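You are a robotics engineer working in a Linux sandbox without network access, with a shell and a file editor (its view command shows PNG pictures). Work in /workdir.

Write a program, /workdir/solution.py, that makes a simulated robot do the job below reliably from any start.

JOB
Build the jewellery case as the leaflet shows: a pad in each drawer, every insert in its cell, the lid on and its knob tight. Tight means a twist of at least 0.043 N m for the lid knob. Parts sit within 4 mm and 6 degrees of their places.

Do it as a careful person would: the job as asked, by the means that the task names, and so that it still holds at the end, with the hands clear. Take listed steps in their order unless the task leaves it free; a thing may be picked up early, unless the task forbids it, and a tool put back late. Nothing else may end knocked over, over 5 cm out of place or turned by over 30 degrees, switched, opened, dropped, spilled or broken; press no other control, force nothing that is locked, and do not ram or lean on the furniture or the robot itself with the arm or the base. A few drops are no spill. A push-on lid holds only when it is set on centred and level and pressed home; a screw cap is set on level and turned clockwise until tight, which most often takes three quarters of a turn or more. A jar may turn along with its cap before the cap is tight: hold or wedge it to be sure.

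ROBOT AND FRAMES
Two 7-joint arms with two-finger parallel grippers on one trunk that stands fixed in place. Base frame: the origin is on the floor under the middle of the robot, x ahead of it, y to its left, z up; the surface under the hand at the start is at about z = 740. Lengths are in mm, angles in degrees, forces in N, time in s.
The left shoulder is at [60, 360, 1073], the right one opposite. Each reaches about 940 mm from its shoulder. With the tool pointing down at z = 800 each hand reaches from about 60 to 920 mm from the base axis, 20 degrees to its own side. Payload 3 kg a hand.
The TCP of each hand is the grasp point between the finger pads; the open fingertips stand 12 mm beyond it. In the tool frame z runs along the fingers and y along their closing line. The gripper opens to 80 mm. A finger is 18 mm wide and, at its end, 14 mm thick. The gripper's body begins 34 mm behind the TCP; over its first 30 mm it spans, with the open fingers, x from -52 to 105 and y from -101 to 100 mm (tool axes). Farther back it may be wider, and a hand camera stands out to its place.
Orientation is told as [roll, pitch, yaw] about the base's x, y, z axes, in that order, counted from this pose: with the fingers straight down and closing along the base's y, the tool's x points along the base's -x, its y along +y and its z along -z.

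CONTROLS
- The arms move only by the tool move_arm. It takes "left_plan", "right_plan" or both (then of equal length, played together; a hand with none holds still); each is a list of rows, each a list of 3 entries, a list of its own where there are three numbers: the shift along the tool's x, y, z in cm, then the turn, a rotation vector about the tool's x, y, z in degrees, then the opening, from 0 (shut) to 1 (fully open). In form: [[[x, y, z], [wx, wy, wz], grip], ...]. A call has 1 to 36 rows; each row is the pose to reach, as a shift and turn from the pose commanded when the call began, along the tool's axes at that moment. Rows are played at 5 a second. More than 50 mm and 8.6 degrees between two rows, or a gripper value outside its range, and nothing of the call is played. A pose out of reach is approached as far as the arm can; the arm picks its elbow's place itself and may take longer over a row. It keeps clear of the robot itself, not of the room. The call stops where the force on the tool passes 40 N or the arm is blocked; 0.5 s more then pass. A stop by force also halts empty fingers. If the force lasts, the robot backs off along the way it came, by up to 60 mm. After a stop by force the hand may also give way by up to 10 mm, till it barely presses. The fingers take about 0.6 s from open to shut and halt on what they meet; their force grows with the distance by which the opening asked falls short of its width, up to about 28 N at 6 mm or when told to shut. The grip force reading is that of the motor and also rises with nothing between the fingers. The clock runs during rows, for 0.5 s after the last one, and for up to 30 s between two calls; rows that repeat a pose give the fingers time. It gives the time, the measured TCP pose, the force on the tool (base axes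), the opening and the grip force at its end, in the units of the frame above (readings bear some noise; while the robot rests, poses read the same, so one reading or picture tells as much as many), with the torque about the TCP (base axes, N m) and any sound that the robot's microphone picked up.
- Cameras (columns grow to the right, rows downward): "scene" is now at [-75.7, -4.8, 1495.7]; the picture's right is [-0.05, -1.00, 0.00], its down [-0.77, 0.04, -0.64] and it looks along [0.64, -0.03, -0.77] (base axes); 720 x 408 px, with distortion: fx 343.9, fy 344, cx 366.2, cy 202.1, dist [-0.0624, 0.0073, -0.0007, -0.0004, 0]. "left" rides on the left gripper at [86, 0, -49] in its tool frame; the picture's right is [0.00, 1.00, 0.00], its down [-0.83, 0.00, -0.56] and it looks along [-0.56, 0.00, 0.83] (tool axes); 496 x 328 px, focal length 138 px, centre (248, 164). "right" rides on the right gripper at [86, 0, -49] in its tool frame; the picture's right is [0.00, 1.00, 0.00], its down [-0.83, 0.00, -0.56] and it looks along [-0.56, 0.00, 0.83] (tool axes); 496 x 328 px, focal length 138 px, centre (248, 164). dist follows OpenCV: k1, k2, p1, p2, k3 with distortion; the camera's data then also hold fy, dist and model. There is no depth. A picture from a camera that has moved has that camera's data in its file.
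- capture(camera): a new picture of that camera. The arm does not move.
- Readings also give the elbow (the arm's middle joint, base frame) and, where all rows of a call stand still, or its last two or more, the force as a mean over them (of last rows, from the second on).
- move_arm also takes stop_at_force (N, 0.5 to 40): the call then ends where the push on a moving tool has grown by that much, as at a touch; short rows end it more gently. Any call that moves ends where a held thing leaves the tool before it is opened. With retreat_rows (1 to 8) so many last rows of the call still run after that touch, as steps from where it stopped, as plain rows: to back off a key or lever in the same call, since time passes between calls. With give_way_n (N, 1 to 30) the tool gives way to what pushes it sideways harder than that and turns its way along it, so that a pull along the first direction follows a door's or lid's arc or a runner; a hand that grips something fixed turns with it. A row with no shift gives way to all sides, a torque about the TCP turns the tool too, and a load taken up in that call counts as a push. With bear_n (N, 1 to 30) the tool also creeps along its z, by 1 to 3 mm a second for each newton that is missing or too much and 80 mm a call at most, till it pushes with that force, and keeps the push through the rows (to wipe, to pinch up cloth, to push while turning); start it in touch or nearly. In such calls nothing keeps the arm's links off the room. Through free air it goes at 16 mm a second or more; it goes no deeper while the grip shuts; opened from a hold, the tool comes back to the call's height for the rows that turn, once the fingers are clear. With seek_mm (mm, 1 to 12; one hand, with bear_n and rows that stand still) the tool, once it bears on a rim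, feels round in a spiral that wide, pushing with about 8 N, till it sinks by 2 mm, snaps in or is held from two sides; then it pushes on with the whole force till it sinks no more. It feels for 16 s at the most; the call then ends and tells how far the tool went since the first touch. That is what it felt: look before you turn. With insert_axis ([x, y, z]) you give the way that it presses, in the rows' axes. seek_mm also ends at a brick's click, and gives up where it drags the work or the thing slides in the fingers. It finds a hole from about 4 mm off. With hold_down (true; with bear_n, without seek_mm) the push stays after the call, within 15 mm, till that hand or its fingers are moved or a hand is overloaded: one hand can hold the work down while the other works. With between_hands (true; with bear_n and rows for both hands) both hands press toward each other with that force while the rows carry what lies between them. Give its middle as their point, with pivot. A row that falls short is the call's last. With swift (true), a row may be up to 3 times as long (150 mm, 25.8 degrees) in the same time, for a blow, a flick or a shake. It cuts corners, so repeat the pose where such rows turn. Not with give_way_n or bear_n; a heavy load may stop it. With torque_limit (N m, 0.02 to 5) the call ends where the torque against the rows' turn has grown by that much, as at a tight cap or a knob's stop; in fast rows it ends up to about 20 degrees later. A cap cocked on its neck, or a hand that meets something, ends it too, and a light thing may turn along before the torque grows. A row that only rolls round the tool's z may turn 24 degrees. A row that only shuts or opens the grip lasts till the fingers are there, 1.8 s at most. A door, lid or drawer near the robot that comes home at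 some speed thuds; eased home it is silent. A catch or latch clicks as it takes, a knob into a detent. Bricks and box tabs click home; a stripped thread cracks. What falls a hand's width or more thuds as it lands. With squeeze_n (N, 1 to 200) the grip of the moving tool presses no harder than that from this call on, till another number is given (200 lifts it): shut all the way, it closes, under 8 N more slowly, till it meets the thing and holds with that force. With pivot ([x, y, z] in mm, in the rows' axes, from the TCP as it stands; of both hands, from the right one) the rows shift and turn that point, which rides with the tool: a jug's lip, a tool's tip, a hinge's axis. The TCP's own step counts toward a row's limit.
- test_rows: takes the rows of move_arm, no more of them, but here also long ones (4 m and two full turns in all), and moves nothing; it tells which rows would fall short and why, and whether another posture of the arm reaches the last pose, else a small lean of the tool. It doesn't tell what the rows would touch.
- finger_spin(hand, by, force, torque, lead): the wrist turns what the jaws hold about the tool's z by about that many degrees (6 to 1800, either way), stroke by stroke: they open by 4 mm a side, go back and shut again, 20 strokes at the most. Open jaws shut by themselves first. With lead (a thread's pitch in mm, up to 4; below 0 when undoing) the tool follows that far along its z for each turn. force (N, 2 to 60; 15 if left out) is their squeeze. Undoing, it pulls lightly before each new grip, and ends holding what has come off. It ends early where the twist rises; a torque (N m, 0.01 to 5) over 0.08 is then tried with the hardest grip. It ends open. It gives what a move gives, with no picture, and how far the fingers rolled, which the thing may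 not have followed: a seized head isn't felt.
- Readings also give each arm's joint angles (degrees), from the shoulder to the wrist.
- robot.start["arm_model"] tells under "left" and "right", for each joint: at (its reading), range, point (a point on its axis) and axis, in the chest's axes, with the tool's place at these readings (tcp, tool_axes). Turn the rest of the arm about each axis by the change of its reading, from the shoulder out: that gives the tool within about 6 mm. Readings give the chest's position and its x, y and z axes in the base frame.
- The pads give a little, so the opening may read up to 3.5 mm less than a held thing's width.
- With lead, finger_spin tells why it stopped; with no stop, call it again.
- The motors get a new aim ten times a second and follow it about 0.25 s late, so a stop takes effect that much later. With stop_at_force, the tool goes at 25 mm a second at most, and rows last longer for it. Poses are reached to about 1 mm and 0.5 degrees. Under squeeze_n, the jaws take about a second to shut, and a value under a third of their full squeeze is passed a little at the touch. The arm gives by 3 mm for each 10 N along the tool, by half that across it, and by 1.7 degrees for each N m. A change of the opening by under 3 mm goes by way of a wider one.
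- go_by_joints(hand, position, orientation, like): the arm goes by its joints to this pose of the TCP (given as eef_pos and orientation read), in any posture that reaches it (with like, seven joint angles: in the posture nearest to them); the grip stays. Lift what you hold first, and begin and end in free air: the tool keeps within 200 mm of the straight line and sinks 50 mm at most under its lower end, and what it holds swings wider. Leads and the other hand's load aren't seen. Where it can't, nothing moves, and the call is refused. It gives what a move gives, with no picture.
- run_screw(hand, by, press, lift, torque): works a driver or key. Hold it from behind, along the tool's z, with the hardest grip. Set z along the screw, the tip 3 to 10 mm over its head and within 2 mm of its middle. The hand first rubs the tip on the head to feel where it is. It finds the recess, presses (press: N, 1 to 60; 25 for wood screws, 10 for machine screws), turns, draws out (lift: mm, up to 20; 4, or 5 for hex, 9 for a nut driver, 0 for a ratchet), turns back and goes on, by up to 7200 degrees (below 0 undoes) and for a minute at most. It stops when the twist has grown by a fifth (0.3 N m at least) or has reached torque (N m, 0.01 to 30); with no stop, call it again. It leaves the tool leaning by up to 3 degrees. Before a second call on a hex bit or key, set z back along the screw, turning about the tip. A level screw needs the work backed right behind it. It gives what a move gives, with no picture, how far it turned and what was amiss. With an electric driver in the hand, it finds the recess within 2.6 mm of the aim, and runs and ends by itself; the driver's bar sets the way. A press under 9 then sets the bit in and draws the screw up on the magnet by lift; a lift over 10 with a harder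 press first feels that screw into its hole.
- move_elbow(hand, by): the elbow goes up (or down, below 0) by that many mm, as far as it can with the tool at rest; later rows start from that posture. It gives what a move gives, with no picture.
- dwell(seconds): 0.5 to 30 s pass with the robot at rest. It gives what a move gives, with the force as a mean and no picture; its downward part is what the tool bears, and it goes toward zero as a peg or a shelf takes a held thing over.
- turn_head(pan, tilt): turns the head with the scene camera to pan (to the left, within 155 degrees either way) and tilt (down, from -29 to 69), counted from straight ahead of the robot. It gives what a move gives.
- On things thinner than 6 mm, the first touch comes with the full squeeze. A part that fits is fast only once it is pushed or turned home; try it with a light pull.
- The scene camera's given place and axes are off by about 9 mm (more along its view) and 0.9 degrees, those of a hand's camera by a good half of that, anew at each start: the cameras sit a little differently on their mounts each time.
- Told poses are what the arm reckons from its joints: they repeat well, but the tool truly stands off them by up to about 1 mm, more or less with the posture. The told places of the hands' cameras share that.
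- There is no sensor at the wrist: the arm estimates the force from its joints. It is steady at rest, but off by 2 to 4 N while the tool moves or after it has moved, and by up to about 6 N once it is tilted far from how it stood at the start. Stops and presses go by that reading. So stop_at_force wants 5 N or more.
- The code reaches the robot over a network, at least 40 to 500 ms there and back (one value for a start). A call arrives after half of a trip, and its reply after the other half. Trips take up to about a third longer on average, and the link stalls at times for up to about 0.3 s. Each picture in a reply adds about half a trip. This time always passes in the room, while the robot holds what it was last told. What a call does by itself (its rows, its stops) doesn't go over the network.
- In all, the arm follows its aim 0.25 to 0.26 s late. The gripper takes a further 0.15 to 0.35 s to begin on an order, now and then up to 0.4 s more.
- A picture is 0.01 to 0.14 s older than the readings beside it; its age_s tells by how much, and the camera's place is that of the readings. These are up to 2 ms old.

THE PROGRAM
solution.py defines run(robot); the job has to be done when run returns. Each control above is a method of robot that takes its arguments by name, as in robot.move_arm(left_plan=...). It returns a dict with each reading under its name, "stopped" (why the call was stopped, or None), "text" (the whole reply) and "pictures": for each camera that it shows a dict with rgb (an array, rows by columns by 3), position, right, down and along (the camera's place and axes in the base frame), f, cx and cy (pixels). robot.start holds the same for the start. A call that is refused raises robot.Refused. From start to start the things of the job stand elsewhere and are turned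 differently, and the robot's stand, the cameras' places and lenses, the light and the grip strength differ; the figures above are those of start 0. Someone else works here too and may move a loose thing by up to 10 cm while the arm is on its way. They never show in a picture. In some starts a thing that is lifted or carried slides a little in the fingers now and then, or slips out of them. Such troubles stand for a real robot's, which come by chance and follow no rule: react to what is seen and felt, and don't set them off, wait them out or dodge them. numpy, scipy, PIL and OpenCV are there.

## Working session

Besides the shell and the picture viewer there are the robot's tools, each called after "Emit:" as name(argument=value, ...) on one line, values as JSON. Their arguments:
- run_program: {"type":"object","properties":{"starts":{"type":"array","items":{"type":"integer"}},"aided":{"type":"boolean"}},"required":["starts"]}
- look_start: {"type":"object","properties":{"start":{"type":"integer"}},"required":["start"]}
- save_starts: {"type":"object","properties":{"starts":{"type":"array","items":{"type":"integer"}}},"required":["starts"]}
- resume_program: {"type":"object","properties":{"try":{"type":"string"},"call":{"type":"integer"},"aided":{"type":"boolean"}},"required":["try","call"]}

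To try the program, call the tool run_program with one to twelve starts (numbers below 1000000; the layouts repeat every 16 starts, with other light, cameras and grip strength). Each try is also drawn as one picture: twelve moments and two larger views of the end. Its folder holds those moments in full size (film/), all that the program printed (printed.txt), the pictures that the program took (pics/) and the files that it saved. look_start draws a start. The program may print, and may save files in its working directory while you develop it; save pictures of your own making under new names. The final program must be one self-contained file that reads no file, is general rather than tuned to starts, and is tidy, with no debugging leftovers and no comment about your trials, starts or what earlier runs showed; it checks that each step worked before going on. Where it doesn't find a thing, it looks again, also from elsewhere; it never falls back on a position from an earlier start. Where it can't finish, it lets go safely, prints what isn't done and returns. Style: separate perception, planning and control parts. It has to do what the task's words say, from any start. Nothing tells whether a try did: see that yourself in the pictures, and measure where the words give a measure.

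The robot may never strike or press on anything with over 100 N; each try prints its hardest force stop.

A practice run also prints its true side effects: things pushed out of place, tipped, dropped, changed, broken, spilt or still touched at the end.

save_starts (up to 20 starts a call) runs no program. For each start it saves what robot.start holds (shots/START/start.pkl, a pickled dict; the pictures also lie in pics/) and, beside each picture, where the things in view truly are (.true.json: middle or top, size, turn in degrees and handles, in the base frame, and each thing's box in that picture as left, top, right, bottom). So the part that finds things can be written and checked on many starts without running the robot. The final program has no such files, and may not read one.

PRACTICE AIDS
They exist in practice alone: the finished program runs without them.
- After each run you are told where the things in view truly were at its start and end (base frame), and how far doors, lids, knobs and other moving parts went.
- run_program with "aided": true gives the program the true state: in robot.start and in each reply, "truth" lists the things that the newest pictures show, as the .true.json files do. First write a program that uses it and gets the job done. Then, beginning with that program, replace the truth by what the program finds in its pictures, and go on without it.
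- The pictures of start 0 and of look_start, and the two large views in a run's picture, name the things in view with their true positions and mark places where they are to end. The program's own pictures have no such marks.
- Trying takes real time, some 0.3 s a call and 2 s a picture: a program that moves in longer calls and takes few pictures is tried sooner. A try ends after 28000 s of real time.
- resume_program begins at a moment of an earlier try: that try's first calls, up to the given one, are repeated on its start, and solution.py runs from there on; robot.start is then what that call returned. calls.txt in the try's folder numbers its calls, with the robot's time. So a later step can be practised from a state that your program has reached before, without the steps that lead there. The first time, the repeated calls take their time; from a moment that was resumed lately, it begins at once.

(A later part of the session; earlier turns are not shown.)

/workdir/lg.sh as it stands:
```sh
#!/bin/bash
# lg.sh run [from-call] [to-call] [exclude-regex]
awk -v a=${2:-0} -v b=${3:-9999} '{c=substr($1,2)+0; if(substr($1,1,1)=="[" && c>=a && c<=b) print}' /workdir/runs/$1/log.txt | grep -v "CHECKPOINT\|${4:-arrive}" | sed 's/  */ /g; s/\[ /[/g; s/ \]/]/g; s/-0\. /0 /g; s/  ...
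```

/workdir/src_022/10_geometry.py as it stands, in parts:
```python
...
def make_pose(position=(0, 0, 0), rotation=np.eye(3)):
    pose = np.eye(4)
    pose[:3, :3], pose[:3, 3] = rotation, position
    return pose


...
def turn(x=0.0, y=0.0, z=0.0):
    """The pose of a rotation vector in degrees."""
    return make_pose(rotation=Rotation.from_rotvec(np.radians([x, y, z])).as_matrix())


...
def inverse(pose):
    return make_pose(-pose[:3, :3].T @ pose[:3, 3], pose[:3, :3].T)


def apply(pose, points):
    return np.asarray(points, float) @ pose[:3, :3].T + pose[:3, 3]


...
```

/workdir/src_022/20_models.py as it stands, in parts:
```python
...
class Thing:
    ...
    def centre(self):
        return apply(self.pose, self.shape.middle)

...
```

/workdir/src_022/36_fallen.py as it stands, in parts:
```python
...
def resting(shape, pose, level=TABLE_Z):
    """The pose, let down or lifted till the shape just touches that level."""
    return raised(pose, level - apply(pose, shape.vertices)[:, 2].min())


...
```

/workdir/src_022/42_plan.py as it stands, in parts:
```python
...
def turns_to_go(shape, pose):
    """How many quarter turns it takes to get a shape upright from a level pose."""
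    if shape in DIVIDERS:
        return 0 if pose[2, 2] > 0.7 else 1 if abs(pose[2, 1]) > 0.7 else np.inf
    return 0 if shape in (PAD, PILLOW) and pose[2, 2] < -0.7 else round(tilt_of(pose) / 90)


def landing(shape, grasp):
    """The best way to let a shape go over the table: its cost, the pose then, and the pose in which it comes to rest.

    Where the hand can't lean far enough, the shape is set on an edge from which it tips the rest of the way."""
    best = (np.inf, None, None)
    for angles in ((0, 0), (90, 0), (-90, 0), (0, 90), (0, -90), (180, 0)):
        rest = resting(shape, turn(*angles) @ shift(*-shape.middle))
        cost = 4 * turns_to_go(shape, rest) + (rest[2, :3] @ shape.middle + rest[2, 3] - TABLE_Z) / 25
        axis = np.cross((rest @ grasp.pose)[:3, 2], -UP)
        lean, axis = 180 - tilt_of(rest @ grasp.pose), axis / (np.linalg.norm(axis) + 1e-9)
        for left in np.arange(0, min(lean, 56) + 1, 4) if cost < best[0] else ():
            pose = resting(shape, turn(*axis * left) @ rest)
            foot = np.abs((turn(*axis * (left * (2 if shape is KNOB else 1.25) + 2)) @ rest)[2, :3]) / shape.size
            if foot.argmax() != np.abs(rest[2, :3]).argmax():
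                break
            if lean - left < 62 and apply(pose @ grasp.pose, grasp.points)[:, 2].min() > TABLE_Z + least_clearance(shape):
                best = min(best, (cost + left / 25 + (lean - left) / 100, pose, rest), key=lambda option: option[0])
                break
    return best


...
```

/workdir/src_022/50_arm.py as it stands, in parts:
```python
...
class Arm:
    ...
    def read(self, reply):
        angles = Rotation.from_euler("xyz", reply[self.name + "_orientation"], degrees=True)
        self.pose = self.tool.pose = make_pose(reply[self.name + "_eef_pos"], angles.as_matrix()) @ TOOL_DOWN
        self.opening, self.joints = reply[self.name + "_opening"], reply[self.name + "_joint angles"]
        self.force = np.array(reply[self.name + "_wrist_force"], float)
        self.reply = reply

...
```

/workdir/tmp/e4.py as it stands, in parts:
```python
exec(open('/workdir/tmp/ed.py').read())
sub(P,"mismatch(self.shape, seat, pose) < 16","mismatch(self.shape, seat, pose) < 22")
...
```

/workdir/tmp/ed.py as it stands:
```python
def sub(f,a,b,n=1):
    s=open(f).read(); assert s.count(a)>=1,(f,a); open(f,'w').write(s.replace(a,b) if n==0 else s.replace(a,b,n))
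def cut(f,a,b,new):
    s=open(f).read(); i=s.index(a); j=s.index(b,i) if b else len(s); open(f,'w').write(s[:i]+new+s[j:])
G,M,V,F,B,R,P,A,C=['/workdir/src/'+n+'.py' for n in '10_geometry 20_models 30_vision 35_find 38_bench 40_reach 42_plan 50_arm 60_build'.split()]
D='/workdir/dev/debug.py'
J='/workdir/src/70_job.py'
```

```bash
cd /workdir && python - <<'EOF'
exec(open('/workdir/tmp/ed.py').read())
sub(P, """        cost = 4 * turns_to_go(shape, rest) + (rest[2, :3] @ shape.middle + rest[2, 3] - TABLE_Z) / 25
""", """        centre = make_pose(apply(rest, shape.middle))
        cost = 4 * turns_to_go(shape, rest) + (centre[2, 3] - TABLE_Z) / 25
""")
sub(P, "pose = resting(shape, turn(*axis * left) @ rest)", "pose = resting(shape, centre @ turn(*axis * left) @ inverse(centre) @ rest)")
EOF
W=200 ./lg.sh 022_start54 583 720 "JOINTS\|arrive" | head -70
```

```text
583 feel [-1.07 0.32 -22.5] [-1.2 0.3 -22.3] [-0.2 -0.2 0.2] False
584 grip knob 22.70 23.20 31.90
584 FORCED knob 13 29 [422.83 -209.36 791.23]
585 DROPPED knob [417.87 -178.47 833.2] 0.00
585 SETBACK the knob slipped out of the fingers
594 fallen 11.99 0.76 ([440.38 -225.83 754.73],174.51)
602 fallen 49.09 1.00 ([438.8 -224.97 750.97],67.71)
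602 FOUND knob [438.8 -224.97 750.97] 67.71 true None
602 options 7 (5.70,6.00,6.00)
602 turn over knob left [0. 0 3.93] lean 26.65 15.00 tilt 67.71 90.00 90.00 [604.27 29.92]
603 wound (-87.40,32.30,68.80,111.60,-34.50,60.90,-132.50)
604 unwound right (-30.90,13.70,5.40,113.10,-1.60,53.40,-154.10)
608 feel [5.54 -1.28 -13.88] [5.3 -1.2 -14.2] [0.5 -2.4 2.3] False
609 STOPPED stopped in row 1 (left hand): the held thing left the tool; the commanded pose is now the measured one
609 grip knob 0.00 22.90 21.70
610 pick failed -0.20
620 fallen 25.03 1.00 ([439.07 -221.22 750.38],64.10)
628 fallen 38.06 1.00 ([439.03 -221.3 749.54],64.76)
628 FOUND knob [439.03 -221.3 749.54] 64.76 true None
628 options 1 (6.00)
628 turn over knob left [-4.64 0 5.87] lean 29.11 15.00 tilt 64.76 90.00 90.00 [604.27 29.92]
632 feel [5.86 -0.73 -12.53] [5.4 -0.8 -12.9] [2.4 -0.3 1.6] False
633 grip knob 21.80 22.90 32.10
635 STOPPED stopped in row 10 (left hand): the held thing left the tool; the commanded pose is now the measured one
636 DROPPED knob [495.84 -168.43 827.37] 0.00
636 SETBACK the knob slipped out of the fingers
645 fallen 23.70 0.88 ([487.3 -218.83 751.45],180.00)
653 fallen 57.36 0.98 ([487.76 -218.62 751.45],180.00)
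653 FOUND knob [487.76 -218.62 751.45] 180.00 true None
653 options 97 (6.70,6.80,6.80)
653 turn over knob right [0. 0 -9.45] lean 50.00 28.00 tilt 180.00 102.00 90.00 [501.45 -280.]
654 wound (-88.70,33.40,70.80,111.60,-35.90,61.50,-131.70)
655 unwound left (-31.10,13.50,5.60,113.40,-1.70,53.10,-154.10)
660 feel [0. 0 -28.59] [-0.4 -0.2 -28.3] [-0.6 -4.5 2.4] False
661 grip knob 22.20 23.20 31.90
665 feel [0 0 -25.3] [0.4 0.2 -23.9] [-2.1 -4. 6.2] False
676 fallen 14.23 0.61 ([339.84 -283.66 751.45],180.00)
677 wound (-149.20,-26.70,117.90,111.90,28.00,58.30,46.40)
678 unwound right (-10.90,14.10,-15.70,113.10,4.80,53.40,61.70)
686 fallen 37.56 0.97 ([342.37 -283.44 749.6],70.04)
686 FOUND knob [342.37 -283.44 749.6] 70.04 true None
686 options 244 (2.00,2.00,2.00)
686 turn over knob left [0. 0 -6.41] lean 50.00 20.04 tilt 70.04 0.00 0.00 [400. 110.]
688 travel failed (3.93,3.41) (80.30,53.30,-5.30,83.60,-54.40,59.70,-52.30) (left hand out of reach, approached as far as the arm can: row 7 (row 7: the arm would meet the other arm; short by 1.0 mm a
689 refused it found no way there; nothing moved
690 unwound left (80.20,48.00,-4.80,86.10,-53.80,61.70,-54.60)
691 travel failed (11.56,1.02) (80.60,51.40,-5.30,85.90,-56.50,58.90,-52.40) (left hand out of reach, approached as far as the arm can: row 3 (row 3: the arm would meet the other arm; short by 12.0 mm
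693 unwound left (103.10,53.40,-34.10,89.90,-30.70,49.30,-65.50)
693 SETBACK the left arm didn't get there
695 travel failed (115.39,75.50) (103.00,53.40,-34.10,89.90,-30.80,49.30,-65.40) (left hand out of reach, approached as far as the arm can: row 1 (row 1: the arm would meet the other arm; short by 3.0
697 unwound left (103.00,53.40,-34.10,89.90,-30.80,49.30,-65.40)
698 travel failed (115.39,75.54) (103.00,53.40,-34.10,89.90,-30.80,49.30,-65.40) (left hand out of reach, approached as far as the arm can: row 1 (row 1: the arm would meet the other arm; short by 3.0
700 unwound left (103.00,53.40,-34.10,89.90,-30.80,49.30,-65.40)
700 FOUND knob [342.37 -283.44 749.6] 70.04 true None
700 SETBACK the left arm didn't get there
702 travel failed (115.39,75.54) (103.00,53.40,-34.10,89.90,-30.80,49.30,-65.40) (left hand out of reach, approached as far as the arm can: row 1 (row 1: the arm would meet the other arm; short by 3.0
704 unwound left (103.00,53.40,-34.10,89.90,-30.80,49.30,-65.40)
705 travel failed (115.39,75.50) (103.00,53.40,-34.10,89.90,-30.80,49.30,-65.40) (left hand out of reach, approached as far as the arm can: row 1 (row 1: the arm would meet the other arm; short by 3.0
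707 unwound left (103.00,53.40,-34.10,89.90,-30.80,49.30,-65.40)
707 FOUND knob [342.37 -283.44 749.6] 70.04 true None
707 SETBACK the left arm didn't get there
709 travel failed (115.39,75.50) (103.00,53.40,-34.10,89.90,-30.80,49.30,-65.40) (left hand out of reach, approached as far as the arm can: row 1 (row 1: the arm would meet the other arm; short by 3.0
711 unwound left (103.00,53.40,-34.10,89.90,-30.80,49.30,-65.40)
712 travel failed (115.39,75.50) (103.00,53.40,-34.10,89.90,-30.80,49.30,-65.40) (left hand out of reach, approached as far as the arm can: row 1 (row 1: the arm would meet the other arm; short by 3.0
714 unwound left (103.00,53.40,-34.10,89.90,-30.80,49.30,-65.40)
714 FOUND knob [342.37 -283.44 749.6] 70.04 true None
714 SETBACK the left arm didn't get there
716 travel failed (115.39,75.54) (103.00,53.40,-34.10,89.90,-30.80,49.30,-65.40) (left hand out of reach, approached as far as the arm can: row 1 (row 1: the arm would meet the other arm; short by 3.0
718 unwound left (103.00,53.40,-34.10,89.90,-30.80,49.30,-65.40)
719 travel failed (115.39,75.54) (103.00,53.40,-34.10,89.90,-30.80,49.30,-65.40) (left hand out of reach, approached as far as the arm can: row 1 (row 1: the arm would meet the other arm; short by 3.0
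```

```bash
cd /workdir && W=200 ./lg.sh 022_start55 600 735 "JOINTS\|arrive" | head -60; cat src/36_fallen.py | sed -n 1,190p
```

```text
602 feel [0 0 -35.75] [0.6 0.4 -32.6] [0.3 0.1 2.1] True
602 excess watch pillow 0.15
603 fill the lid (1.04,right,[822.96 -382.92 740.])
605 standing case 0.95 [-1.59 0.13 0 0 0 -0.12] v125
608 standing lid 0.82 [1.85 0.21 0 0 0 0.01] v126
610 feel [-0.4 -0.47 -13.5] [-0.4 -0.4 -14.] [0.2 1.2 2.5] False
611 grip lid 3.70 5 21.90
614 measure lid 0.73 [0.2 0 2.27 0 -0.07 1.1] v127
614 measure case 0.44 [0.14 0.3 0 0 0 0.09] v127
616 feel [0 0 -19.08] [0.4 0.8 -15.5] [-2. -2.4 15.] False
616 short 0.58
617 press 15 {} [563.5 62.3 825.3] [-1.9 0.1 13.3] (right joints allow a turn about the tool's z of: [310.0, -80.0])
621 feel [0 0 -2.45] [-0.3 0.1 -0.2] [0.4 0.2 1.9] True
621 excess lid -0.75
622 fill the knob (0.00,right,[630.05 -360.09 740.])
625 measure lid 0.64 [-0.16 -0.76 -0.01 0 0 -0.09] v128
627 standing knob 0.94 [-0.68 -0.77 0 0 0 -0.] v129
629 feel [-0.84 0.07 -22.9] [-0.9 0.4 -22.4] [-0.7 -0.1 1.3] False
630 grip knob 22.60 23.20 21.90
631 FORCED knob 20 33 [563.91 60.9 832.53]
632 DROPPED knob [563.75 61.22 832.6] 0.00
632 SETBACK the knob slipped out of the fingers
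641 fallen 12.70 0.70 ([564.52 61.73 832.67],167.12)
649 fallen 24.33 0.70 ([563.82 61.63 834.89],169.66)
649 FOUND knob [563.82 61.63 834.89] 169.66 true None
649 options 558 (6.00,6.10,6.20)
649 turn over knob left [0. 0 -10.83] lean 38.00 41.66 tilt 169.66 90.00 90.00 [553.55 260.]
650 wound (29.50,26.00,-60.50,111.50,26.70,58.10,47.20)
651 unwound right (-10.20,14.10,-16.50,113.10,5.10,53.50,61.70)
654 feel [0. 0 -32.95] [-0.1 0.1 -33.3] [-1.4 -1.5 1.] False
655 grip knob 22.60 23.20 21.20
658 feel [0 0 -25.3] [-0.3 -0.5 -3.1] [-3. 3.3 -0.2] True
669 fallen 24.90 0.96 ([564.12 259.65 764.84],5.22)
677 fallen 52.89 0.92 ([564.29 259.37 766.74],1.74)
677 FOUND knob [564.29 259.37 766.74] 1.74 true None
677 options 1235 (1.20,1.20,1.20)
677 turn over knob left [0. 0 -1.82] lean 1.74 0.00 tilt 1.74 0.00 0.00 [565. 260.]
681 feel [0.65 0.02 -21.57] [0.4 -0.5 -21.6] [-0.9 0.1 0.9] False
682 grip knob 22.60 23.20 22.00
685 feel [0 0 -25.3] [-0.4 0.5 -10.1] [-1.5 -1.3 0.6] True
696 fallen 23.99 0.95 ([564.41 260.54 765.21],4.07)
704 fallen 56.38 0.91 ([565.02 260.51 766.96],5.63)
704 FOUND knob [565.02 260.51 766.96] 5.63 true None
704 options 729 (1.20,1.20,1.30)
704 turn over knob left [0. 0 -1.82] lean 5.63 0.00 tilt 5.63 0.00 0.00 [565. 260.]
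708 feel [1.87 -0.87 -20.9] [1.4 -1. -20.6] [-0.2 0.2 0.] False
709 grip knob 23.20 23.20 22.30
713 feel [0 0 -25.3] [0.7 0.5 -10.6] [-0.6 -0.1 -0.6] True
724 fallen 20.28 0.85 ([566.2 260.06 763.64],0.89)
732 fallen 55.48 0.93 ([565.53 259.91 766.46],1.66)
732 FOUND knob [565.53 259.91 766.46] 1.66 true None
732 options 1176 (1.20,1.20,1.30)
732 turn over knob left [0. 0 -1.82] lean 1.66 0.00 tilt 1.66 0.00 0.00 [565. 260.]


def relief(bodies, grid, ground):
    """The height of the ground, and of the convex bodies on it, over each cell of the grid."""
    heights = np.zeros(grid.x.shape, np.float32)
    for corners in sorted(bodies, key=lambda corners: corners[:, 2].max()):
        grid.paint(heights, corners, float(corners[:, 2].max()))
    return np.maximum(heights, ground.heights if grid is WHOLE_TABLE else ground.heights[WHOLE_TABLE.cells(np.dstack([grid.x, grid.y]))])


class Patch:
    """A patch of the table with the known things on it."""

    def __init__(self, grid, known, ground):
        self.grid, self.known, self.ground = grid, known, ground
        bodies = [apply(thing.pose, solid.vertices) for thing in known for solid in thing.shape.solids]
        self.floor = cv2.erode(relief(bodies, grid, ground), np.ones((2, 2), np.uint8))

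    def under(self, points):
        return self.floor[self.grid.cells(points)]

    def find(self, shape, views, least=0.1):
        """The thing of that shape that stands on the bare table here, in a list; it is empty if there is none."""
        allowed = self.ground.room_at(np.dstack([self.grid.x, self.grid.y])) > 5
        return find([shape], views, self.grid, allowed, self.known, least)

    def sight(self, view, colour):
        """For each pixel: how far the known things leave the sight free for a new thing of that colour, and whether it ends off the table."""
        rows, columns = np.mgrid[0:view.height:2, 0:view.width:2] + 0.5
        pixels = np.c_[columns.ravel(), rows.ravel()]
        depth, colours = view.first_hits(pixels, self.known + view.hand)
        unclear = (colours == colour) | (colours == "hand")
        afield = (colours == "table") & (self.ground.room_at(view.on_plane(pixels, TABLE_Z)) < 1)

        def image(values):
            return cv2.resize(values.reshape(rows.shape).astype(np.float32), (view.width, view.height), interpolation=cv2.INTER_NEAREST)

        return image(depth.clip(0, 2000)) * (1 - cv2.dilate(image(unclear), np.ones((5, 5), np.uint8))), image(afield)

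    def climb(self, rating, body, turns, centres):
        """Takes a swarm of poses for a body's points uphill by random steps, from coarse to fine. Returns the best, with their scores.

        rating(blur) gives a function that scores the poses. A body that sinks into the known things loses."""
        random, arms = np.random.default_rng(0), np.sqrt(body.var(axis=0).sum() - body.var(axis=0))

        def scores(rate, turns, centres):
            axes = turns.as_matrix()
            points = body @ axes.transpose(0, 2, 1) + centres[:, None]
            return rate(axes, centres, points) - 2 * soft(self.under(points) - points[..., 2], 1, 5).mean(axis=1)

        for blur, step in ((3, 7), (1.5, 3.5), (0.7, 1.8), (0.4, 0.9)):
            rate = rating(blur)
            best = scores(rate, turns, centres)
            for _ in range(24):
                twists = Rotation.from_rotvec(0.35 * step / arms * random.normal(size=centres.shape))
                trial = turns * twists, centres + step / 2 * random.normal(size=centres.shape)
                score = scores(rate, *trial)
                better = (score > best)[:, None]
                turns = Rotation.from_quat(np.where(better, trial[0].as_quat(), turns.as_quat()))
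                centres, best = np.where(better, trial[1], centres), np.maximum(score, best)
            order = np.argsort(-best)[:len(best) // 2]
            turns, centres, best = turns[order], centres[order], best[order]
        return [(score, make_pose(centre, axes)) for score, centre, axes in zip(best, centres, turns.as_matrix())]


class Hull:
    """The space over a patch, with how much the views agree that something new of one colour fills each cell."""

    def __init__(self, colour, views, patch):
        grid = patch.grid
        self.patch, self.low, self.cell = patch, np.r_[grid.low, TABLE_Z - 2 * grid.cell], grid.cell
        levels = np.arange(self.low[2], TABLE_Z + 115, grid.cell)
        points = np.stack(np.broadcast_arrays(grid.x[..., None], grid.y[..., None], levels), axis=-1)
        flat, total, seen = points.reshape(len(points), -1, 3), 0.0, 0.0
        for view in views:
            free, afield = patch.sight(view, colour)
            evidence, pixels = np.minimum(2.5 * view.layer(colour) - 1.5, 1 - 0.8 * afield).astype(np.float32), view.project(flat)
            weight = view.holds(pixels, 1) * (view.depth(flat) < sample(free, pixels))
            total, seen = total + weight * sample(evidence, pixels), seen + weight
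        self.fill = (total / np.maximum(seen, 0.7 * len(views))).reshape(points.shape[:3]).astype(np.float32)
        self.above = levels > patch.floor[..., None] - grid.cell

    def lumps(self, count):
        """The cells of the largest filled lumps, as points."""
        labels, _ = ndimage.label((self.fill > 0.35) & self.above)
        sizes = np.bincount(labels.ravel())[1:]
        return [np.argwhere(labels == label + 1) * self.cell + self.low for label in np.argsort(-sizes)[:count] if sizes[label] > 15]

    def rating(self, blur):
        fill = ndimage.gaussian_filter(self.fill, blur)

        def rate(axes, centres, points):
            filled = ndimage.map_coordinates(fill, ((points - self.low) / self.cell).reshape(-1, 3).T, order=1, cval=-1)
            return filled.reshape(len(points), -1).mean(axis=1) - centres[:, 2] / 150

        return rate

    def poses(self, shape, lump, count):
        """Distinct poses near a lump at which the shape lies best and lowest within the filled space."""
        random = np.random.default_rng(0)
        solids = [solid.vertices for solid in shape.solids if solid.colour == shape.colour]
        body = np.array([random.dirichlet((1, 1)) @ random.choice(solids[k % len(solids)], 2) for k in range(96)]) - shape.middle
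        swarm = 1600 if shape.radius > 45 else 700
        leans = Rotation.from_rotvec(np.radians(18) * random.normal(size=(swarm, 3))) * Rotation.from_euler("z", random.uniform(0, 7, (swarm, 1)))
        turns = leans if shape in (CASE, LID, DRAWER) else Rotation.random(swarm, random_state=random)
        centres, found = random.choice(lump, swarm) - turns.apply(random.choice(body, swarm)), []
        for _, frame_at_middle in self.patch.climb(self.rating, body, turns, centres):
            pose = frame_at_middle @ shift(*-shape.middle)
            if len(found) < count and all(mismatch(shape, pose, other) > 4 for other in found):
                found.append(pose)
        return found


def face_points(axis):
    """On the pillow's face that looks along an axis: 16 points round its rim, the same a step inward, and 9 within."""
    (a, b, depth), steps = np.roll(PILLOW.size / 2, -axis - 1), (-0.66, -0.22, 0.22, 0.66)
    rims = [[(side * (a - inset), b * step) for side in (-1, 1) for step in steps]
            + [(a * step, side * (b - inset)) for side in (-1, 1) for step in steps] for inset in (1.4, 2.4)]
    flat = np.array(rims[0] + rims[1] + list(itertools.product((7 - a, 0, a - 7), (7 - b, 0, b - 7))))
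    return np.roll(np.c_[flat, np.full(len(flat), depth - 3)], axis + 1, axis=1)


class PillowSearch:
    """Looks over a patch for a pillow. It has the table's colour, so only the faint rims of its lit faces give it away."""

    FACES = np.array([face_points(axis) for axis in range(3)])
    BODY = np.array(list(itertools.product(*[(-1, -0.5, 0, 0.5, 1)] * 2, (-1, 1)))) * (PILLOW.size / 2 - 2.5)

    def __init__(self, views, patch):
        self.views, self.patch = views, patch
        self.sights = [patch.sight(view, PILLOW.colour)[0] for view in views]
        self.clues = [self._clues(view) for view in views]

    @staticmethod
    def _clues(view):
        """For each pixel: the direction to the lighter side of an edge there, and how little it looks like a lit face."""
        light = np.log(cv2.GaussianBlur(view.image.mean(axis=2), (0, 0), 1.0) + 0.05)
        slope = np.dstack([cv2.Scharr(light, cv2.CV_32F, *d, scale=1 / 32) for d in ((1, 0), (0, 1))])
        strength = np.linalg.norm(slope, axis=2) + 1e-6
        ridge = soft(strength - cv2.GaussianBlur(strength.clip(0, 0.06), (0, 0), 2.5), 0.002, 0.016)
        ridge *= soft(strength / cv2.dilate(strength, np.ones((3, 3))), 0.5, 0.9)
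        unlike = np.max([*view.colours.values(), soft(-view.brightness, -0.8, -0.5), soft(strength, 0.05, 0.12)], axis=0)
        return np.dstack([slope * (ridge / strength)[..., None], unlike]).astype(np.float32)

    def rating(self, blur):
        blurred = [np.dstack([cv2.GaussianBlur(clues[..., :2], (0, 0), 1.3 * blur) * (0.8 + 0.7 * blur), clues[..., 2]]) for clues in self.clues]

        def rate(axes, centres, _):
            faces = (self.FACES * np.sign(axes[:, 2])[..., None, None]) @ axes.transpose(0, 2, 1)[:, None] + centres[:, None, None]
            faces, light, total, seen = faces.reshape(len(axes), -1, 3), soft(np.abs(axes[:, 2]), 0.35, 0.8), 0.0, 0.0
            for view, clues, sight in zip(self.views, blurred, self.sights):
                pixels = view.project(faces)
                shown = view.holds(pixels, 2) * (view.depth(faces) < sample(sight, pixels) + 3)
                values, pixels = (array.reshape(len(axes), 3, 41, -1) for array in (sample(clues, pixels) * shown[..., None], pixels))
                inward = pixels[:, :, 16:32] - pixels[:, :, :16]
                agreement = (values[:, :, :16, :2] * inward).sum(axis=3) / (np.linalg.norm(inward, axis=3) + 1e-6)
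                total += np.maximum(agreement, -0.3 * agreement).mean(axis=2) - values[:, :, 32:, 2].mean(axis=2)
                seen += shown.reshape(len(axes), 3, 41).mean(axis=2)
            return (total / np.maximum(seen, 0.8 * len(self.views)) * light).sum(axis=1) / light.sum(axis=1) ** 0.7

        return rate

    def result(self, least):
        """The pose that the views bear out best, or None if it scores less than that."""
        grid, random, count = self.patch.grid, np.random.default_rng(0), 24000
        lying = Rotation.from_euler("z", random.uniform(0, 7, (count, 1))) * Rotation.create_group("O")[random.integers(24, size=count)]
        turns = Rotation.from_rotvec(random.normal(size=(count, 3)) * random.choice((0, 0.4), (count, 1))) * lying
        centres = np.c_[random.uniform(grid.low + 25, grid.high - 25, (count, 2)), np.zeros(count)]
        points = self.BODY @ turns.as_matrix().transpose(0, 2, 1) + centres[:, None]
        lifts = np.sort(self.patch.under(points) - points[..., 2], axis=1)[np.arange(count), random.choice((-1, -12), count)] + 2
        centres[:, 2], points = lifts, points + lifts[:, None, None] * UP
        best = np.argsort(-self.rating(3)(turns.as_matrix(), centres, points))[:1200]
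        score, frame_at_middle = self.patch.climb(self.rating, self.BODY, turns[best], centres[best])[0]
        note("fallen", score, frame_at_middle[:3, 3], tilt_of(frame_at_middle))
        return min((frame_at_middle @ turn(x=flip) @ shift(*-PILLOW.middle) for flip in (0, 180)), key=tilt_of) if score > least else None


def mismatch(shape, first, second):
    """How far apart the outlines of a shape at two poses lie."""
    directions = Rotation.create_group("I").apply(UP)
    reaches = [(apply(pose, shape.vertices) @ directions.T).max(axis=0) for pose in (first, second)]
    return np.abs(reaches[0] - reaches[1]).max()


def about_middle(shape, x=0.0, y=0.0, z=0.0):
    return shift(*shape.middle) @ turn(x, y, z) @ shift(*-shape.middle)


def resting(shape, pose, level=TABLE_Z):
    """The pose, let down or lifted till the shape just touches that level."""
```

```bash
cd /workdir && cat src/40_reach.py; sed -n 190,291p src/36_fallen.py; grep -h "travel failed" runs/02[12]_*/log.txt | cut -c1-330 | awk '{k=$4 $5; if(!(k in s)) print; s[k]=1}' | sed 's/out of reach, approached as far as the arm can//' | head -24
```

```text
# ======================================================================================== planning

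LONGEST_STRETCH = 695.0


class Reach:
    """Which tool poses an arm can take, and the ways between them."""

    def __init__(self, start, name):
        model = start["arm_model"][name]
        self.shoulder = np.add(start["chest position"], model["point"][1])
        self.side = 1.0 if name == "left" else -1.0
        self.shoulder_sense = np.sign(model["axis"][0][2])
        self.wrist_sense = -np.sign(np.dot(model["axis"][6], model["tool_axes"][2]))
        low, high = model["range"][6]
        self.wrist_middle, self.wrist_span = self.wrist_sense * (low + high) / 2, (high - low) / 2

    def bearing(self, pose):
        x, y = pose[:2, 3] - self.shoulder[:2]
        return np.degrees(np.arctan2(y, x))

    def wrist_turn(self, pose):
        """The last joint's angle, counted from the middle of its range."""
        return wrap(tool_yaw(pose) - self.bearing(pose) - self.wrist_middle)

    def posture(self, pose):
        """Rough joint angles for a pose with the elbow up."""
        wrist = self.wrist_sense * (self.wrist_turn(pose) + self.wrist_middle)
        return [float(self.shoulder_sense * self.bearing(pose)), 25.0, 0.0, 100.0, 0.0, 75.0, float(wrist)]

    def stretch(self, pose):
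        """The distance from the shoulder to the wrist."""
        axis = pose[:3, 2]
        to_flange = pose[:3, 3] - 210 * axis - self.shoulder
        outward = to_flange - (to_flange @ axis) * axis
        return np.linalg.norm(to_flange - 88 * outward / np.linalg.norm(outward))

    def cost(self, pose):
        """Grows as the pose nears the arm's limits; infinite beyond them."""
        sideways_lean = np.degrees(np.arcsin((turn(z=-self.bearing(pose)) @ pose)[1, 2]))
        wrist_room = self.wrist_span - abs(self.wrist_turn(pose)) - 1.3 * abs(sideways_lean)
        stretch = self.stretch(pose)
        if not 225 < stretch < LONGEST_STRETCH or wrist_room < 14:
            return np.inf
        return max(0.0, stretch - 620) / 60 + max(0.0, 35 - wrist_room) / 20

    def leg(self, start, goal, step=45.0):
        """Rows on a straight line that speed up and slow down gently, turning the way the wrist allows."""
        yaws = [self.wrist_turn(pose) + self.bearing(pose) + self.wrist_middle for pose in (start, goal)]
        ends = np.array([np.r_[to_vector(turn(z=-yaw) @ pose @ TOOL_DOWN)[3:5], yaw, pose[:3, 3]]
                         for yaw, pose in zip(yaws, (start, goal))])
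        change = ends[1] - ends[0]
        count = int(np.ceil(max(np.linalg.norm(change[3:]) / step, np.linalg.norm(change[:3]) / 7.5, 1)))
        speeds = np.convolve(np.ones(count), np.ones(min(count, 3)))
        states = ends[0] + np.cumsum(speeds)[:, None] / speeds.sum() * change
        return [standing(*state[3:], state[2]) @ turn(*state[:2]) @ TOOL_DOWN for state in states]
    """The pose, let down or lifted till the shape just touches that level."""
    return raised(pose, level - apply(pose, shape.vertices)[:, 2].min())


def levelled(shape, pose):
    """The nearest pose at which one of a shape's axes is plumb."""
    axis = np.abs(pose[2, :3]).argmax()
    plumb = pose[:3, axis] * np.sign(pose[2, axis])
    centre = shift(*apply(pose, shape.middle))
    return centre @ make_pose(rotation=Rotation.align_vectors([UP], [plumb])[0].as_matrix()) @ inverse(centre) @ pose


def facing(pose, before):
    """The pose or its half turn, whichever faces more as the other one does."""
    return pose @ turn(z=180 * (abs(wrap(yaw_of(pose) - yaw_of(before))) > 90))


def stands_on_table(thing):
    upright = standing(*thing.centre[:2], TABLE_Z, yaw_of(thing.pose))
    return tilt_of(thing.pose) < 20 and mismatch(thing.shape, thing.pose, upright) < (5 if thing.shape is PILLOW else 2.8)


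def lies_flat(thing):
    """Whether a thing is a divider that lies on its face on the table."""
    return thing.shape in DIVIDERS and apply(thing.pose, thing.shape.vertices)[:, 2].max() < TABLE_Z + 5


LOOK_ALIKES = {ROLL: [(90, 0, 0), (180, 0, 0), (270, 0, 0)], STUD_PAD: [(0, 0, 90)], KNOB: [(180, 0, 0)], DRAWER: [(0, 0, 180)]}
MARKS = {STUD_PAD: [(x, y, STUD_PAD.height) for x in (-12, 12) for y in (-11, 11)],
         LONG_DIVIDER: [(x, 0, z) for x in (-SLOT_X, SLOT_X) for z in (19, 23)], SHORT_DIVIDER: [(0, 0, z) for z in (5, 7, 9)]}


def marks_shown(shape, pose, views):
    """How plainly the views show the holes or notches of a shape at that pose."""
    marks, offsets = np.array(MARKS[shape]), np.arange(-7, 7.1, 0.5)
    contrasts, weights = [0.2], [0.1]
    for view in views:
        eye = apply(inverse(pose), view.pose[:3, 3]) - marks.mean(axis=0)
        colours = sample(view.image, view.project(apply(pose, marks[:, None] + offsets[:, None] * (1, 0, 0))))
        around = np.median(colours, axis=1, keepdims=True)
        contrast = np.linalg.norm(colours - around, axis=2) / np.linalg.norm(around, axis=2)
        contrasts.append(np.median(contrast[:, np.abs(offsets) < 3].max(axis=1)))
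        weights.append(soft((eye[2] if shape is STUD_PAD else abs(eye[1])) / np.linalg.norm(eye), 0.3, 0.6) * (120 / np.linalg.norm(eye)) ** 2)
    return np.average(contrasts, weights=weights)


class Search:
    """Looks over a patch of the table for a thing that may lie any way up, on the table or on the known things."""

    def __init__(self, shape, views, patch):
        self.shape, self.views, self.patch, self.known = shape, views, patch, patch.known

    def usual_poses(self):
        """Where the shape seems to stand on the table or, if it is a divider, to lie flat."""
        shape, rest = self.shape, np.eye(4)
        if shape in DIVIDERS:
            rest = resting(shape, about_middle(shape, 90), 0)
            shape = Shape("flat divider", [Solid(apply(rest, shape.vertices), shape.colour)], shape.colour)
        return [thing.pose @ rest for thing in self.patch.find(shape, self.views)]

    def fit(self, pose, lying):
        """Fits the shape to the edges, freely or on the level. Returns the evidence for it, its support and the thing."""
        thing = Thing(self.shape, pose)
        chosen, freedom = best_views(thing, self.views, 3), np.array((6, 6, 0, 0, 0, 12) if lying else (6, 6, 6, 12, 12, 12), float)
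        if not chosen:
            return -np.inf, 0.0, thing
        share = fit_pose(thing, chosen, freedom, self.known, (4, 2.5, 1.5), inverse(pose) @ shift(*thing.centre))
        weights = np.concatenate([Edges(view, thing, self.known).search(2).robust_weights(1.2) for view in chosen])
        sunk = max(0.0, TABLE_Z - 1 - apply(thing.pose, self.shape.vertices)[:, 2].min())
        likelihood = (1 + 0.25 * lying) * (1 + 0.12 * (self.shape is ROLL) * thing.pose[2, 2]) / (1 + sunk / 5)
        return (weights - 0.25).sum() * likelihood, share, thing

    def fits(self, pose):
        """The free fit from a pose, and the fits on each of the levels that lie close under it."""
        level_pose = levelled(self.shape, pose)
        inner = apply(level_pose, self.shape.middle + np.array(list(itertools.product(np.linspace(-0.35, 0.35, 7), repeat=3))) * self.shape.size)
        under, bottom = self.patch.under(inner), apply(level_pose, self.shape.vertices)[:, 2].min()
        levels = [level for level in {np.quantile(under, 0.5, method="lower"), under.max()} if abs(level - bottom) < 14]
        return [self.fit(pose, False)] + [self.fit(resting(self.shape, level_pose, level), True) for level in levels]

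    def result(self, guesses=()):
        """The pose that the views bear out best, or None."""
        shape, trials = self.shape, [self.fit(pose, True) for pose in self.usual_poses()]
        hull = Hull(shape.colour, self.views, self.patch)
        guesses = [*guesses, *(pose for lump in hull.lumps(3) for pose in hull.poses(shape, lump, 3))]
        trials += [trial for pose in guesses for trial in self.fits(pose)]
        for _, _, thing in sorted(trials, key=lambda trial: -trial[0])[:2]:
            for angles in [(0, 0, 0)] + LOOK_ALIKES.get(shape, []):
                trials += self.fits(thing.pose @ about_middle(shape, *angles))
        evidence, share, thing = max(trials, key=lambda trial: trial[0], default=(0, 0, None))
        note("fallen", evidence, share, thing and (thing.centre, tilt_of(thing.pose)))
        return self.right_way_up(thing) if evidence > 3 and share > 0.3 else None

    def right_way_up(self, thing):
        """Chooses among the poses that have the same outline."""
        shape, pose = self.shape, thing.pose
        if shape is KNOB:
            return pose @ turn(z=np.degrees(np.arctan2(-pose[2, 0], pose[2, 1])))
        poses = [pose, pose @ about_middle(shape, 180)]
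        if shape in MARKS:
            return max(poses, key=lambda pose: marks_shown(shape, pose, best_views(thing, self.views, 3)))
        return min(poses, key=tilt_of) if shape is PAD else pose
[403 890] travel failed (26.62,64.65) (12.20,36.50,-16.60,119.30,-12.00,24.00,-84.80) (right joints allow a turn about the tool's z of: [250.0, -150.0],stops so far: 1, the hardest at 40 N,stopped in row 7 (right hand): the force on the tool passed its limit at 40 N (the readings are from after the stop); the commanded pose is n
[608 1354] travel failed (16.04,0.32) (24.50,7.90,0.80,163.90,1.00,8.20,-82.20) (right joints allow a turn about the tool's z of: [250.0, -180.0],stops so far: 2, the hardest at 40 N,stopped in row 7 (right hand): the force on the tool passed its limit at 40 N (the readings are from after the stop); the commanded pose is now the
[614 1364] travel failed (16.63,1.11) (24.30,7.20,1.10,164.00,0.00,10.00,-81.50) (right joints allow a turn about the tool's z of: [250.0, -180.0],stops so far: 3, the hardest at 40 N,stopped in row 7 (right hand): the force on the tool passed its limit at 40 N (the readings are from after the stop); the commanded pose is now th
[873 1910] travel failed (1620.04,179.80) (12.50,14.80,57.20,26.80,-21.00,143.00,-128.40) (left hand : row 13 (row 13: the arm is stretched; short by 5.0 mm and 0.0 degrees),left joints allow a turn about the tool's z of: [80.0, -250.0],stops so far: 2, the hardest at 40 N)
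[876 1915] travel failed (1620.62,179.90) (35.00,10.50,13.80,28.10,-4.00,141.50,-134.70) (left hand : row 1 (row 1: the arm is stretched; short by 3.0 mm and 0.0 degrees),left joints allow a turn about the tool's z of: [70.0, -250.0],stops so far: 2, the hardest at 40 N)
[726 1653] travel failed (12.38,20.93) (-64.50,-98.70,117.60,150.10,133.50,54.00,-208.60) (right hand : row 18 (row 18: joint 2, 7 at its end (1 is at the shoulder); short by 4.0 mm and 6.0 degrees),right joints allow a turn about the tool's z of: [360.0, 0.0])
[506 1189] travel failed (10.33,1.20) (-40.90,15.90,16.70,111.40,-5.30,53.80,-148.70) (right joints allow a turn about the tool's z of: [270.0, -60.0],stops so far: 1, the hardest at 40 N)
[529 1256] travel failed (7.59,1.00) (-9.00,16.50,13.40,135.40,-7.90,29.20,13.20) (left joints allow a turn about the tool's z of: [260.0, -150.0],stops so far: 1, the hardest at 40 N)
[919 2183] travel failed (6.61,0.53) (30.10,25.10,-61.20,113.30,26.90,57.00,46.90) (left joints allow a turn about the tool's z of: [270.0, -90.0],stops so far: 1, the hardest at 40 N)
[948 2242] travel failed (89.10,70.60) (78.40,29.60,-68.10,138.70,-117.60,-33.00,118.90) (right hand : row 5 (row 5: joint 6, 7 at its end (1 is at the shoulder); short by 7.0 mm and 5.0 degrees),right joints allow a turn about the tool's z of: [0.0, -360.0],stops so far: 1, the hard
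[40 117] travel failed (6.40,0.64) (29.70,31.80,-7.20,106.70,4.90,42.10,67.00) (left joints allow a turn about the tool's z of: [310.0, -80.0])
[848 1756] travel failed (9.69,0.58) (-30.80,12.20,5.60,114.00,-2.10,53.60,-153.50) (right joints allow a turn about the tool's z of: [280.0, -60.0])
[429 890] travel failed (22.42,22.30) (36.80,36.40,8.60,97.70,146.80,-32.50,-208.30) (left hand : row 7 (row 7: joint 6, 7 at its end (1 is at the shoulder); short by 3.0 mm and 2.0 degrees),left joints allow a turn about the tool's z of: [0.0, -340.0])
[432 894] travel failed (28.31,22.10) (35.50,35.50,9.80,98.50,146.80,-32.50,-209.00) (left hand : row 4 (row 4: joint 6, 7 at its end (1 is at the shoulder); short by 11.0 mm and 5.0 degrees),left joints allow a turn about the tool's z of: [0.0, -340.0])
[435 897] travel failed (145.23,71.28) (6.90,36.90,38.40,109.40,125.40,-31.90,-209.90) (left hand : row 6 (row 6: joint 6, 7 at its end (1 is at the shoulder); short by 18.0 mm and 7.0 degrees),left joints allow a turn about the tool's z of: [0.0, -360.0])
[438 900] travel failed (149.78,70.41) (4.00,36.30,41.60,110.50,124.00,-32.40,-209.90) (left hand : row 3 (row 3: joint 6, 7 at its end (1 is at the shoulder); short by 4.0 mm and 2.0 degrees),left joints allow a turn about the tool's z of: [0.0, -360.0])
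[441 904] travel failed (92.40,39.82) (12.40,36.10,28.00,106.90,137.50,-32.80,-208.60) (left hand : row 6 (row 6: joint 6, 7 at its end (1 is at the shoulder); short by 6.0 mm and 3.0 degrees),left joints allow a turn about the tool's z of: [0.0, -350.0])
[444 908] travel failed (83.51,34.45) (14.70,35.30,23.60,106.40,143.00,-33.10,-208.70) (left hand : row 5 (row 5: joint 6, 7 at its end (1 is at the shoulder); short by 11.0 mm and 6.0 degrees),left joints allow a turn about the tool's z of: [0.0, -340.0])
[447 912] travel failed (74.88,29.46) (16.90,34.50,19.40,106.70,147.20,-32.60,-207.80) (left hand : row 5 (row 5: joint 6, 7 at its end (1 is at the shoulder); short by 11.0 mm and 6.0 degrees),left joints allow a turn about the tool's z of: [0.0, -340.0])
[450 915] travel failed (67.34,24.82) (18.10,34.30,16.00,106.20,152.40,-32.90,-208.90) (left hand : row 5 (row 5: joint 6, 7 at its end (1 is at the shoulder); short by 9.0 mm and 5.0 degrees),left joints allow a turn about the tool's z of: [0.0, -330.0])
[453 919] travel failed (66.62,22.02) (17.00,33.50,16.30,106.90,152.90,-33.00,-206.90) (left hand : row 4 (row 4: joint 6, 7 at its end (1 is at the shoulder); short by 6.0 mm and 2.0 degrees),left joints allow a turn about the tool's z of: [0.0, -330.0])
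[456 922] travel failed (66.63,20.01) (17.90,32.60,13.90,107.20,156.20,-32.80,-208.20) (left hand : row 4 (row 4: joint 6, 7 at its end (1 is at the shoulder); short by 6.0 mm and 2.0 degrees),left joints allow a turn about the tool's z of: [0.0, -330.0])
[459 926] travel failed (66.94,17.80) (16.70,32.20,14.50,107.50,156.80,-33.20,-206.90) (left hand : row 4 (row 4: joint 6, 7 at its end (1 is at the shoulder); short by 6.0 mm and 2.0 degrees),left joints allow a turn about the tool's z of: [0.0, -330.0])
[462 929] travel failed (67.35,16.32) (17.80,31.30,12.00,108.00,159.90,-32.60,-208.20) (left hand : row 4 (row 4: joint 6, 7 at its end (1 is at the shoulder); short by 6.0 mm and 2.0 degrees),left joints allow a turn about the tool's z of: [0.0, -330.0])
```

```bash
cd /workdir && W=210 ./lg.sh 022_start53 378 540 "arrive\|refused\|unwound" | awk 'NR<22 || NR>34' | head -70; W=230 ./lg.sh 022_start48 940 952 "arrive"
```

```text
379 JOINTS left (-5,48,39,92,-36,52,-24)
381 JOINTS left (-18,57,56,94,-54,59,-130)
381 fallen 144.23 0.98 ([671.46 59.4 741.2],90.00)
381 FOUND short divider [671.46 59.4 741.2] 90.00 true ((672.00,58.00,741.00),90)
381 options 0 ()
381 room short divider (case,5.47,right,[500.68 2.97])
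381 shove case [597.77 -20.97] [500.68 2.97]
382 wound (-86.40,30.40,67.30,112.20,-32.70,59.10,-133.60)
385 JOINTS right (19,48,5,74,-5,57,40)
385 standing case 0.89 [-0.5 1.08 0 0 0 -0.11] v91
387 feel [0 0 -22.6] [0.3 0.4 -22.1] [-0.8 1.3 1.8] False
388 feel [-97.09 23.94 0.] [-96.7 22.3 -0.4] [3.7 -0.5 1.4] False
392 JOINTS right (23,35,6,98,-5,46,45)
392 standing case 0.87 [-0.6 1.14 0 0 0 0.31] v92
395 JOINTS right (35,39,4,80,-3,60,75)
397 JOINTS right (25,53,21,58,-18,70,-35)
399 JOINTS right (11,37,25,87,-17,59,-38)
401 JOINTS right (6,49,41,75,-33,67,-144)
401 fallen 112.42 0.98 ([672.94 58.21 741.2],90.00)
403 JOINTS right (8,57,37,77,-37,57,-142)
405 JOINTS right (23,59,24,65,-24,59,-55)
435 travel failed (145.23,71.28) (6.90,36.90,38.40,109.40,125.40,-31.90,-209.90) (left hand out of reach, approached as far as the arm can: row 6 (row 6: joint 6, 7 at its end (1 is at the shoulder); short by 1
438 travel failed (149.78,70.41) (4.00,36.30,41.60,110.50,124.00,-32.40,-209.90) (left hand out of reach, approached as far as the arm can: row 3 (row 3: joint 6, 7 at its end (1 is at the shoulder); short by 4
440 SETBACK the left arm didn't get there
441 travel failed (92.40,39.82) (12.40,36.10,28.00,106.90,137.50,-32.80,-208.60) (left hand out of reach, approached as far as the arm can: row 6 (row 6: joint 6, 7 at its end (1 is at the shoulder); short by 6
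444 travel failed (83.51,34.45) (14.70,35.30,23.60,106.40,143.00,-33.10,-208.70) (left hand out of reach, approached as far as the arm can: row 5 (row 5: joint 6, 7 at its end (1 is at the shoulder); short by 1
446 SETBACK the left arm didn't get there
447 travel failed (74.88,29.46) (16.90,34.50,19.40,106.70,147.20,-32.60,-207.80) (left hand out of reach, approached as far as the arm can: row 5 (row 5: joint 6, 7 at its end (1 is at the shoulder); short by 1
450 travel failed (67.34,24.82) (18.10,34.30,16.00,106.20,152.40,-32.90,-208.90) (left hand out of reach, approached as far as the arm can: row 5 (row 5: joint 6, 7 at its end (1 is at the shoulder); short by 9
452 SETBACK the left arm didn't get there
453 travel failed (66.62,22.02) (17.00,33.50,16.30,106.90,152.90,-33.00,-206.90) (left hand out of reach, approached as far as the arm can: row 4 (row 4: joint 6, 7 at its end (1 is at the shoulder); short by 6
456 travel failed (66.63,20.01) (17.90,32.60,13.90,107.20,156.20,-32.80,-208.20) (left hand out of reach, approached as far as the arm can: row 4 (row 4: joint 6, 7 at its end (1 is at the shoulder); short by 6
458 SETBACK the left arm didn't get there
459 travel failed (66.94,17.80) (16.70,32.20,14.50,107.50,156.80,-33.20,-206.90) (left hand out of reach, approached as far as the arm can: row 4 (row 4: joint 6, 7 at its end (1 is at the shoulder); short by 6
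462 travel failed (67.35,16.32) (17.80,31.30,12.00,108.00,159.90,-32.60,-208.20) (left hand out of reach, approached as far as the arm can: row 4 (row 4: joint 6, 7 at its end (1 is at the shoulder); short by 6
464 SETBACK the left arm didn't get there
465 travel failed (68.37,14.95) (16.70,31.20,12.70,108.00,160.10,-33.20,-207.60) (left hand out of reach, approached as far as the arm can: row 4 (row 4: joint 5, 6, 7 at its end (1 is at the shoulder); short b
468 travel failed (69.35,13.98) (16.00,30.70,13.20,108.70,160.20,-32.90,-206.50) (left hand out of reach, approached as far as the arm can: row 4 (row 4: joint 5, 6, 7 at its end (1 is at the shoulder); short b
470 SETBACK the left arm didn't get there
471 travel failed (70.39,13.26) (17.30,30.00,10.60,108.90,163.30,-32.40,-208.30) (left hand out of reach, approached as far as the arm can: row 4 (row 4: joint 5, 6, 7 at its end (1 is at the shoulder); short b
474 travel failed (64.88,11.61) (15.90,31.10,11.50,108.30,163.30,-32.90,-207.60) (left hand out of reach, approached as far as the arm can: row 5 (row 5: joint 5, 6, 7 at its end (1 is at the shoulder); short b
476 SETBACK the left arm didn't get there
477 travel failed (66.12,11.47) (15.10,30.70,12.20,108.60,163.00,-32.70,-207.10) (left hand out of reach, approached as far as the arm can: row 4 (row 4: joint 5, 6, 7 at its end (1 is at the shoulder); short b
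480 travel failed (67.77,11.11) (14.20,30.30,12.80,109.20,163.10,-32.50,-206.40) (left hand out of reach, approached as far as the arm can: row 4 (row 4: joint 5, 6, 7 at its end (1 is at the shoulder); short b
482 SETBACK the left arm didn't get there
483 travel failed (60.32,9.97) (13.00,31.10,13.80,109.10,163.10,-32.70,-206.00) (left hand out of reach, approached as far as the arm can: row 5 (row 5: joint 5, 6 at its end (1 is at the shoulder); short by 13
486 travel failed (55.78,9.05) (12.50,31.80,14.40,108.90,162.60,-32.90,-204.80) (left hand out of reach, approached as far as the arm can: row 5 (row 5: joint 5, 6 at its end (1 is at the shoulder); short by 13
488 SETBACK the left arm didn't get there
489 travel failed (63.08,25.03) (9.40,31.50,17.00,109.40,162.00,-32.80,-208.60) (left hand out of reach, approached as far as the arm can: row 4 (row 4: joint 5, 6, 7 at its end (1 is at the shoulder); short by
492 travel failed (72.17,23.98) (8.20,29.70,18.20,110.80,161.60,-32.60,-209.70) (left hand out of reach, approached as far as the arm can: row 4 (row 4: joint 6, 7 at its end (1 is at the shoulder); short by 13
494 SETBACK the left arm didn't get there
495 travel failed (54.67,9.82) (8.30,31.30,18.10,110.90,160.40,-32.60,-206.40) (left hand out of reach, approached as far as the arm can: row 5 (row 5: joint 5, 6, 7 at its end (1 is at the shoulder); short by 
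498 travel failed (36.62,6.73) (9.20,33.80,16.50,109.90,162.10,-32.80,-206.00) (left hand out of reach, approached as far as the arm can: row 6 (row 6: joint 5, 6, 7 at its end (1 is at the shoulder); short by 
500 SETBACK the left arm didn't get there
501 travel failed (27.62,5.43) (9.20,35.20,16.50,109.50,161.20,-33.00,-204.40) (left hand out of reach, approached as far as the arm can: row 5 (row 5: joint 5, 6, 7 at its end (1 is at the shoulder); short by 
504 travel failed (22.22,4.54) (10.50,35.70,14.40,109.10,163.40,-32.70,-205.60) (left hand out of reach, approached as far as the arm can: row 5 (row 5: joint 5, 6 at its end (1 is at the shoulder); short by 13
506 SETBACK the left arm didn't get there
507 travel failed (18.89,4.25) (9.60,36.30,15.40,109.10,162.80,-32.60,-204.90) (left hand out of reach, approached as far as the arm can: row 5 (row 5: joint 5, 6 at its end (1 is at the shoulder); short by 13.
510 travel failed (26.48,4.72) (9.20,34.90,15.90,110.10,162.50,-32.60,-204.40) (left hand out of reach, approached as far as the arm can: row 4 (row 4: joint 5, 6 at its end (1 is at the shoulder); short by 11.
512 SETBACK the left arm didn't get there
513 travel failed (21.31,4.02) (8.90,35.90,16.40,109.60,161.60,-32.90,-203.20) (left hand out of reach, approached as far as the arm can: row 5 (row 5: joint 5, 6 at its end (1 is at the shoulder); short by 13.
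516 travel failed (18.72,3.81) (10.00,36.30,14.80,109.30,163.20,-32.60,-204.70) (left hand out of reach, approached as far as the arm can: row 5 (row 5: joint 5, 6 at its end (1 is at the shoulder); short by 14
518 SETBACK the left arm didn't get there
519 travel failed (25.21,4.23) (9.80,35.10,15.30,110.10,162.80,-32.70,-204.10) (left hand out of reach, approached as far as the arm can: row 4 (row 4: joint 5, 6 at its end (1 is at the shoulder); short by 12.
522 travel failed (20.94,3.81) (9.10,36.10,16.20,109.50,161.90,-33.00,-203.50) (left hand out of reach, approached as far as the arm can: row 5 (row 5: joint 5, 6 at its end (1 is at the shoulder); short by 14.
524 SETBACK the left arm didn't get there
526 feel [0 0 -25.3] [1. -0.1 -22.3] [0.6 -0.2 0.8] True
528 fill a short divider (0.00,left,[528.77 464.72 745.])
529 travel failed (239.77,72.67) (12.70,37.50,14.20,110.00,163.60,-33.10,-173.30) (left hand out of reach, approached as far as the arm can: row 1 (row 1: joint 5, 6 at its end (1 is at the shoulder); short by 
533 JOINTS left (-5,38,49,111,-38,48,-38)
941 JOINTS right (22,15,1,135,0,28,27)
941 standing watch pillow 0.63 [0.6 -0.61 0 0 0 0.2] v252
941 lengthwise 3.00
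943 feel [-0.01 0.75 -25.73] [0.6 0.5 -26.1] [0. 2.2 -1.4] False
945 grip watch pillow 36.90 48.60 3.70
945 FORCED watch pillow 5 14 [439.79 -180.06 752.]
946 DROPPED watch pillow [434.98 -205.28 752.09] 0.00
946 SETBACK the watch pillow slipped out of the fingers
948 travel failed (89.10,70.60) (78.40,29.60,-68.10,138.70,-117.60,-33.00,118.90) (right hand out of reach, approached as far as the arm can: row 5 (row 5: joint 6, 7 at its end (1 is at the shoulder); short by 7.0 mm and 5.0 degr
950 unwound right (30.00,-1.20,-6.90,163.60,-4.60,5.70,5.40)
952 JOINTS right (23,-14,6,156,3,38,74)
```

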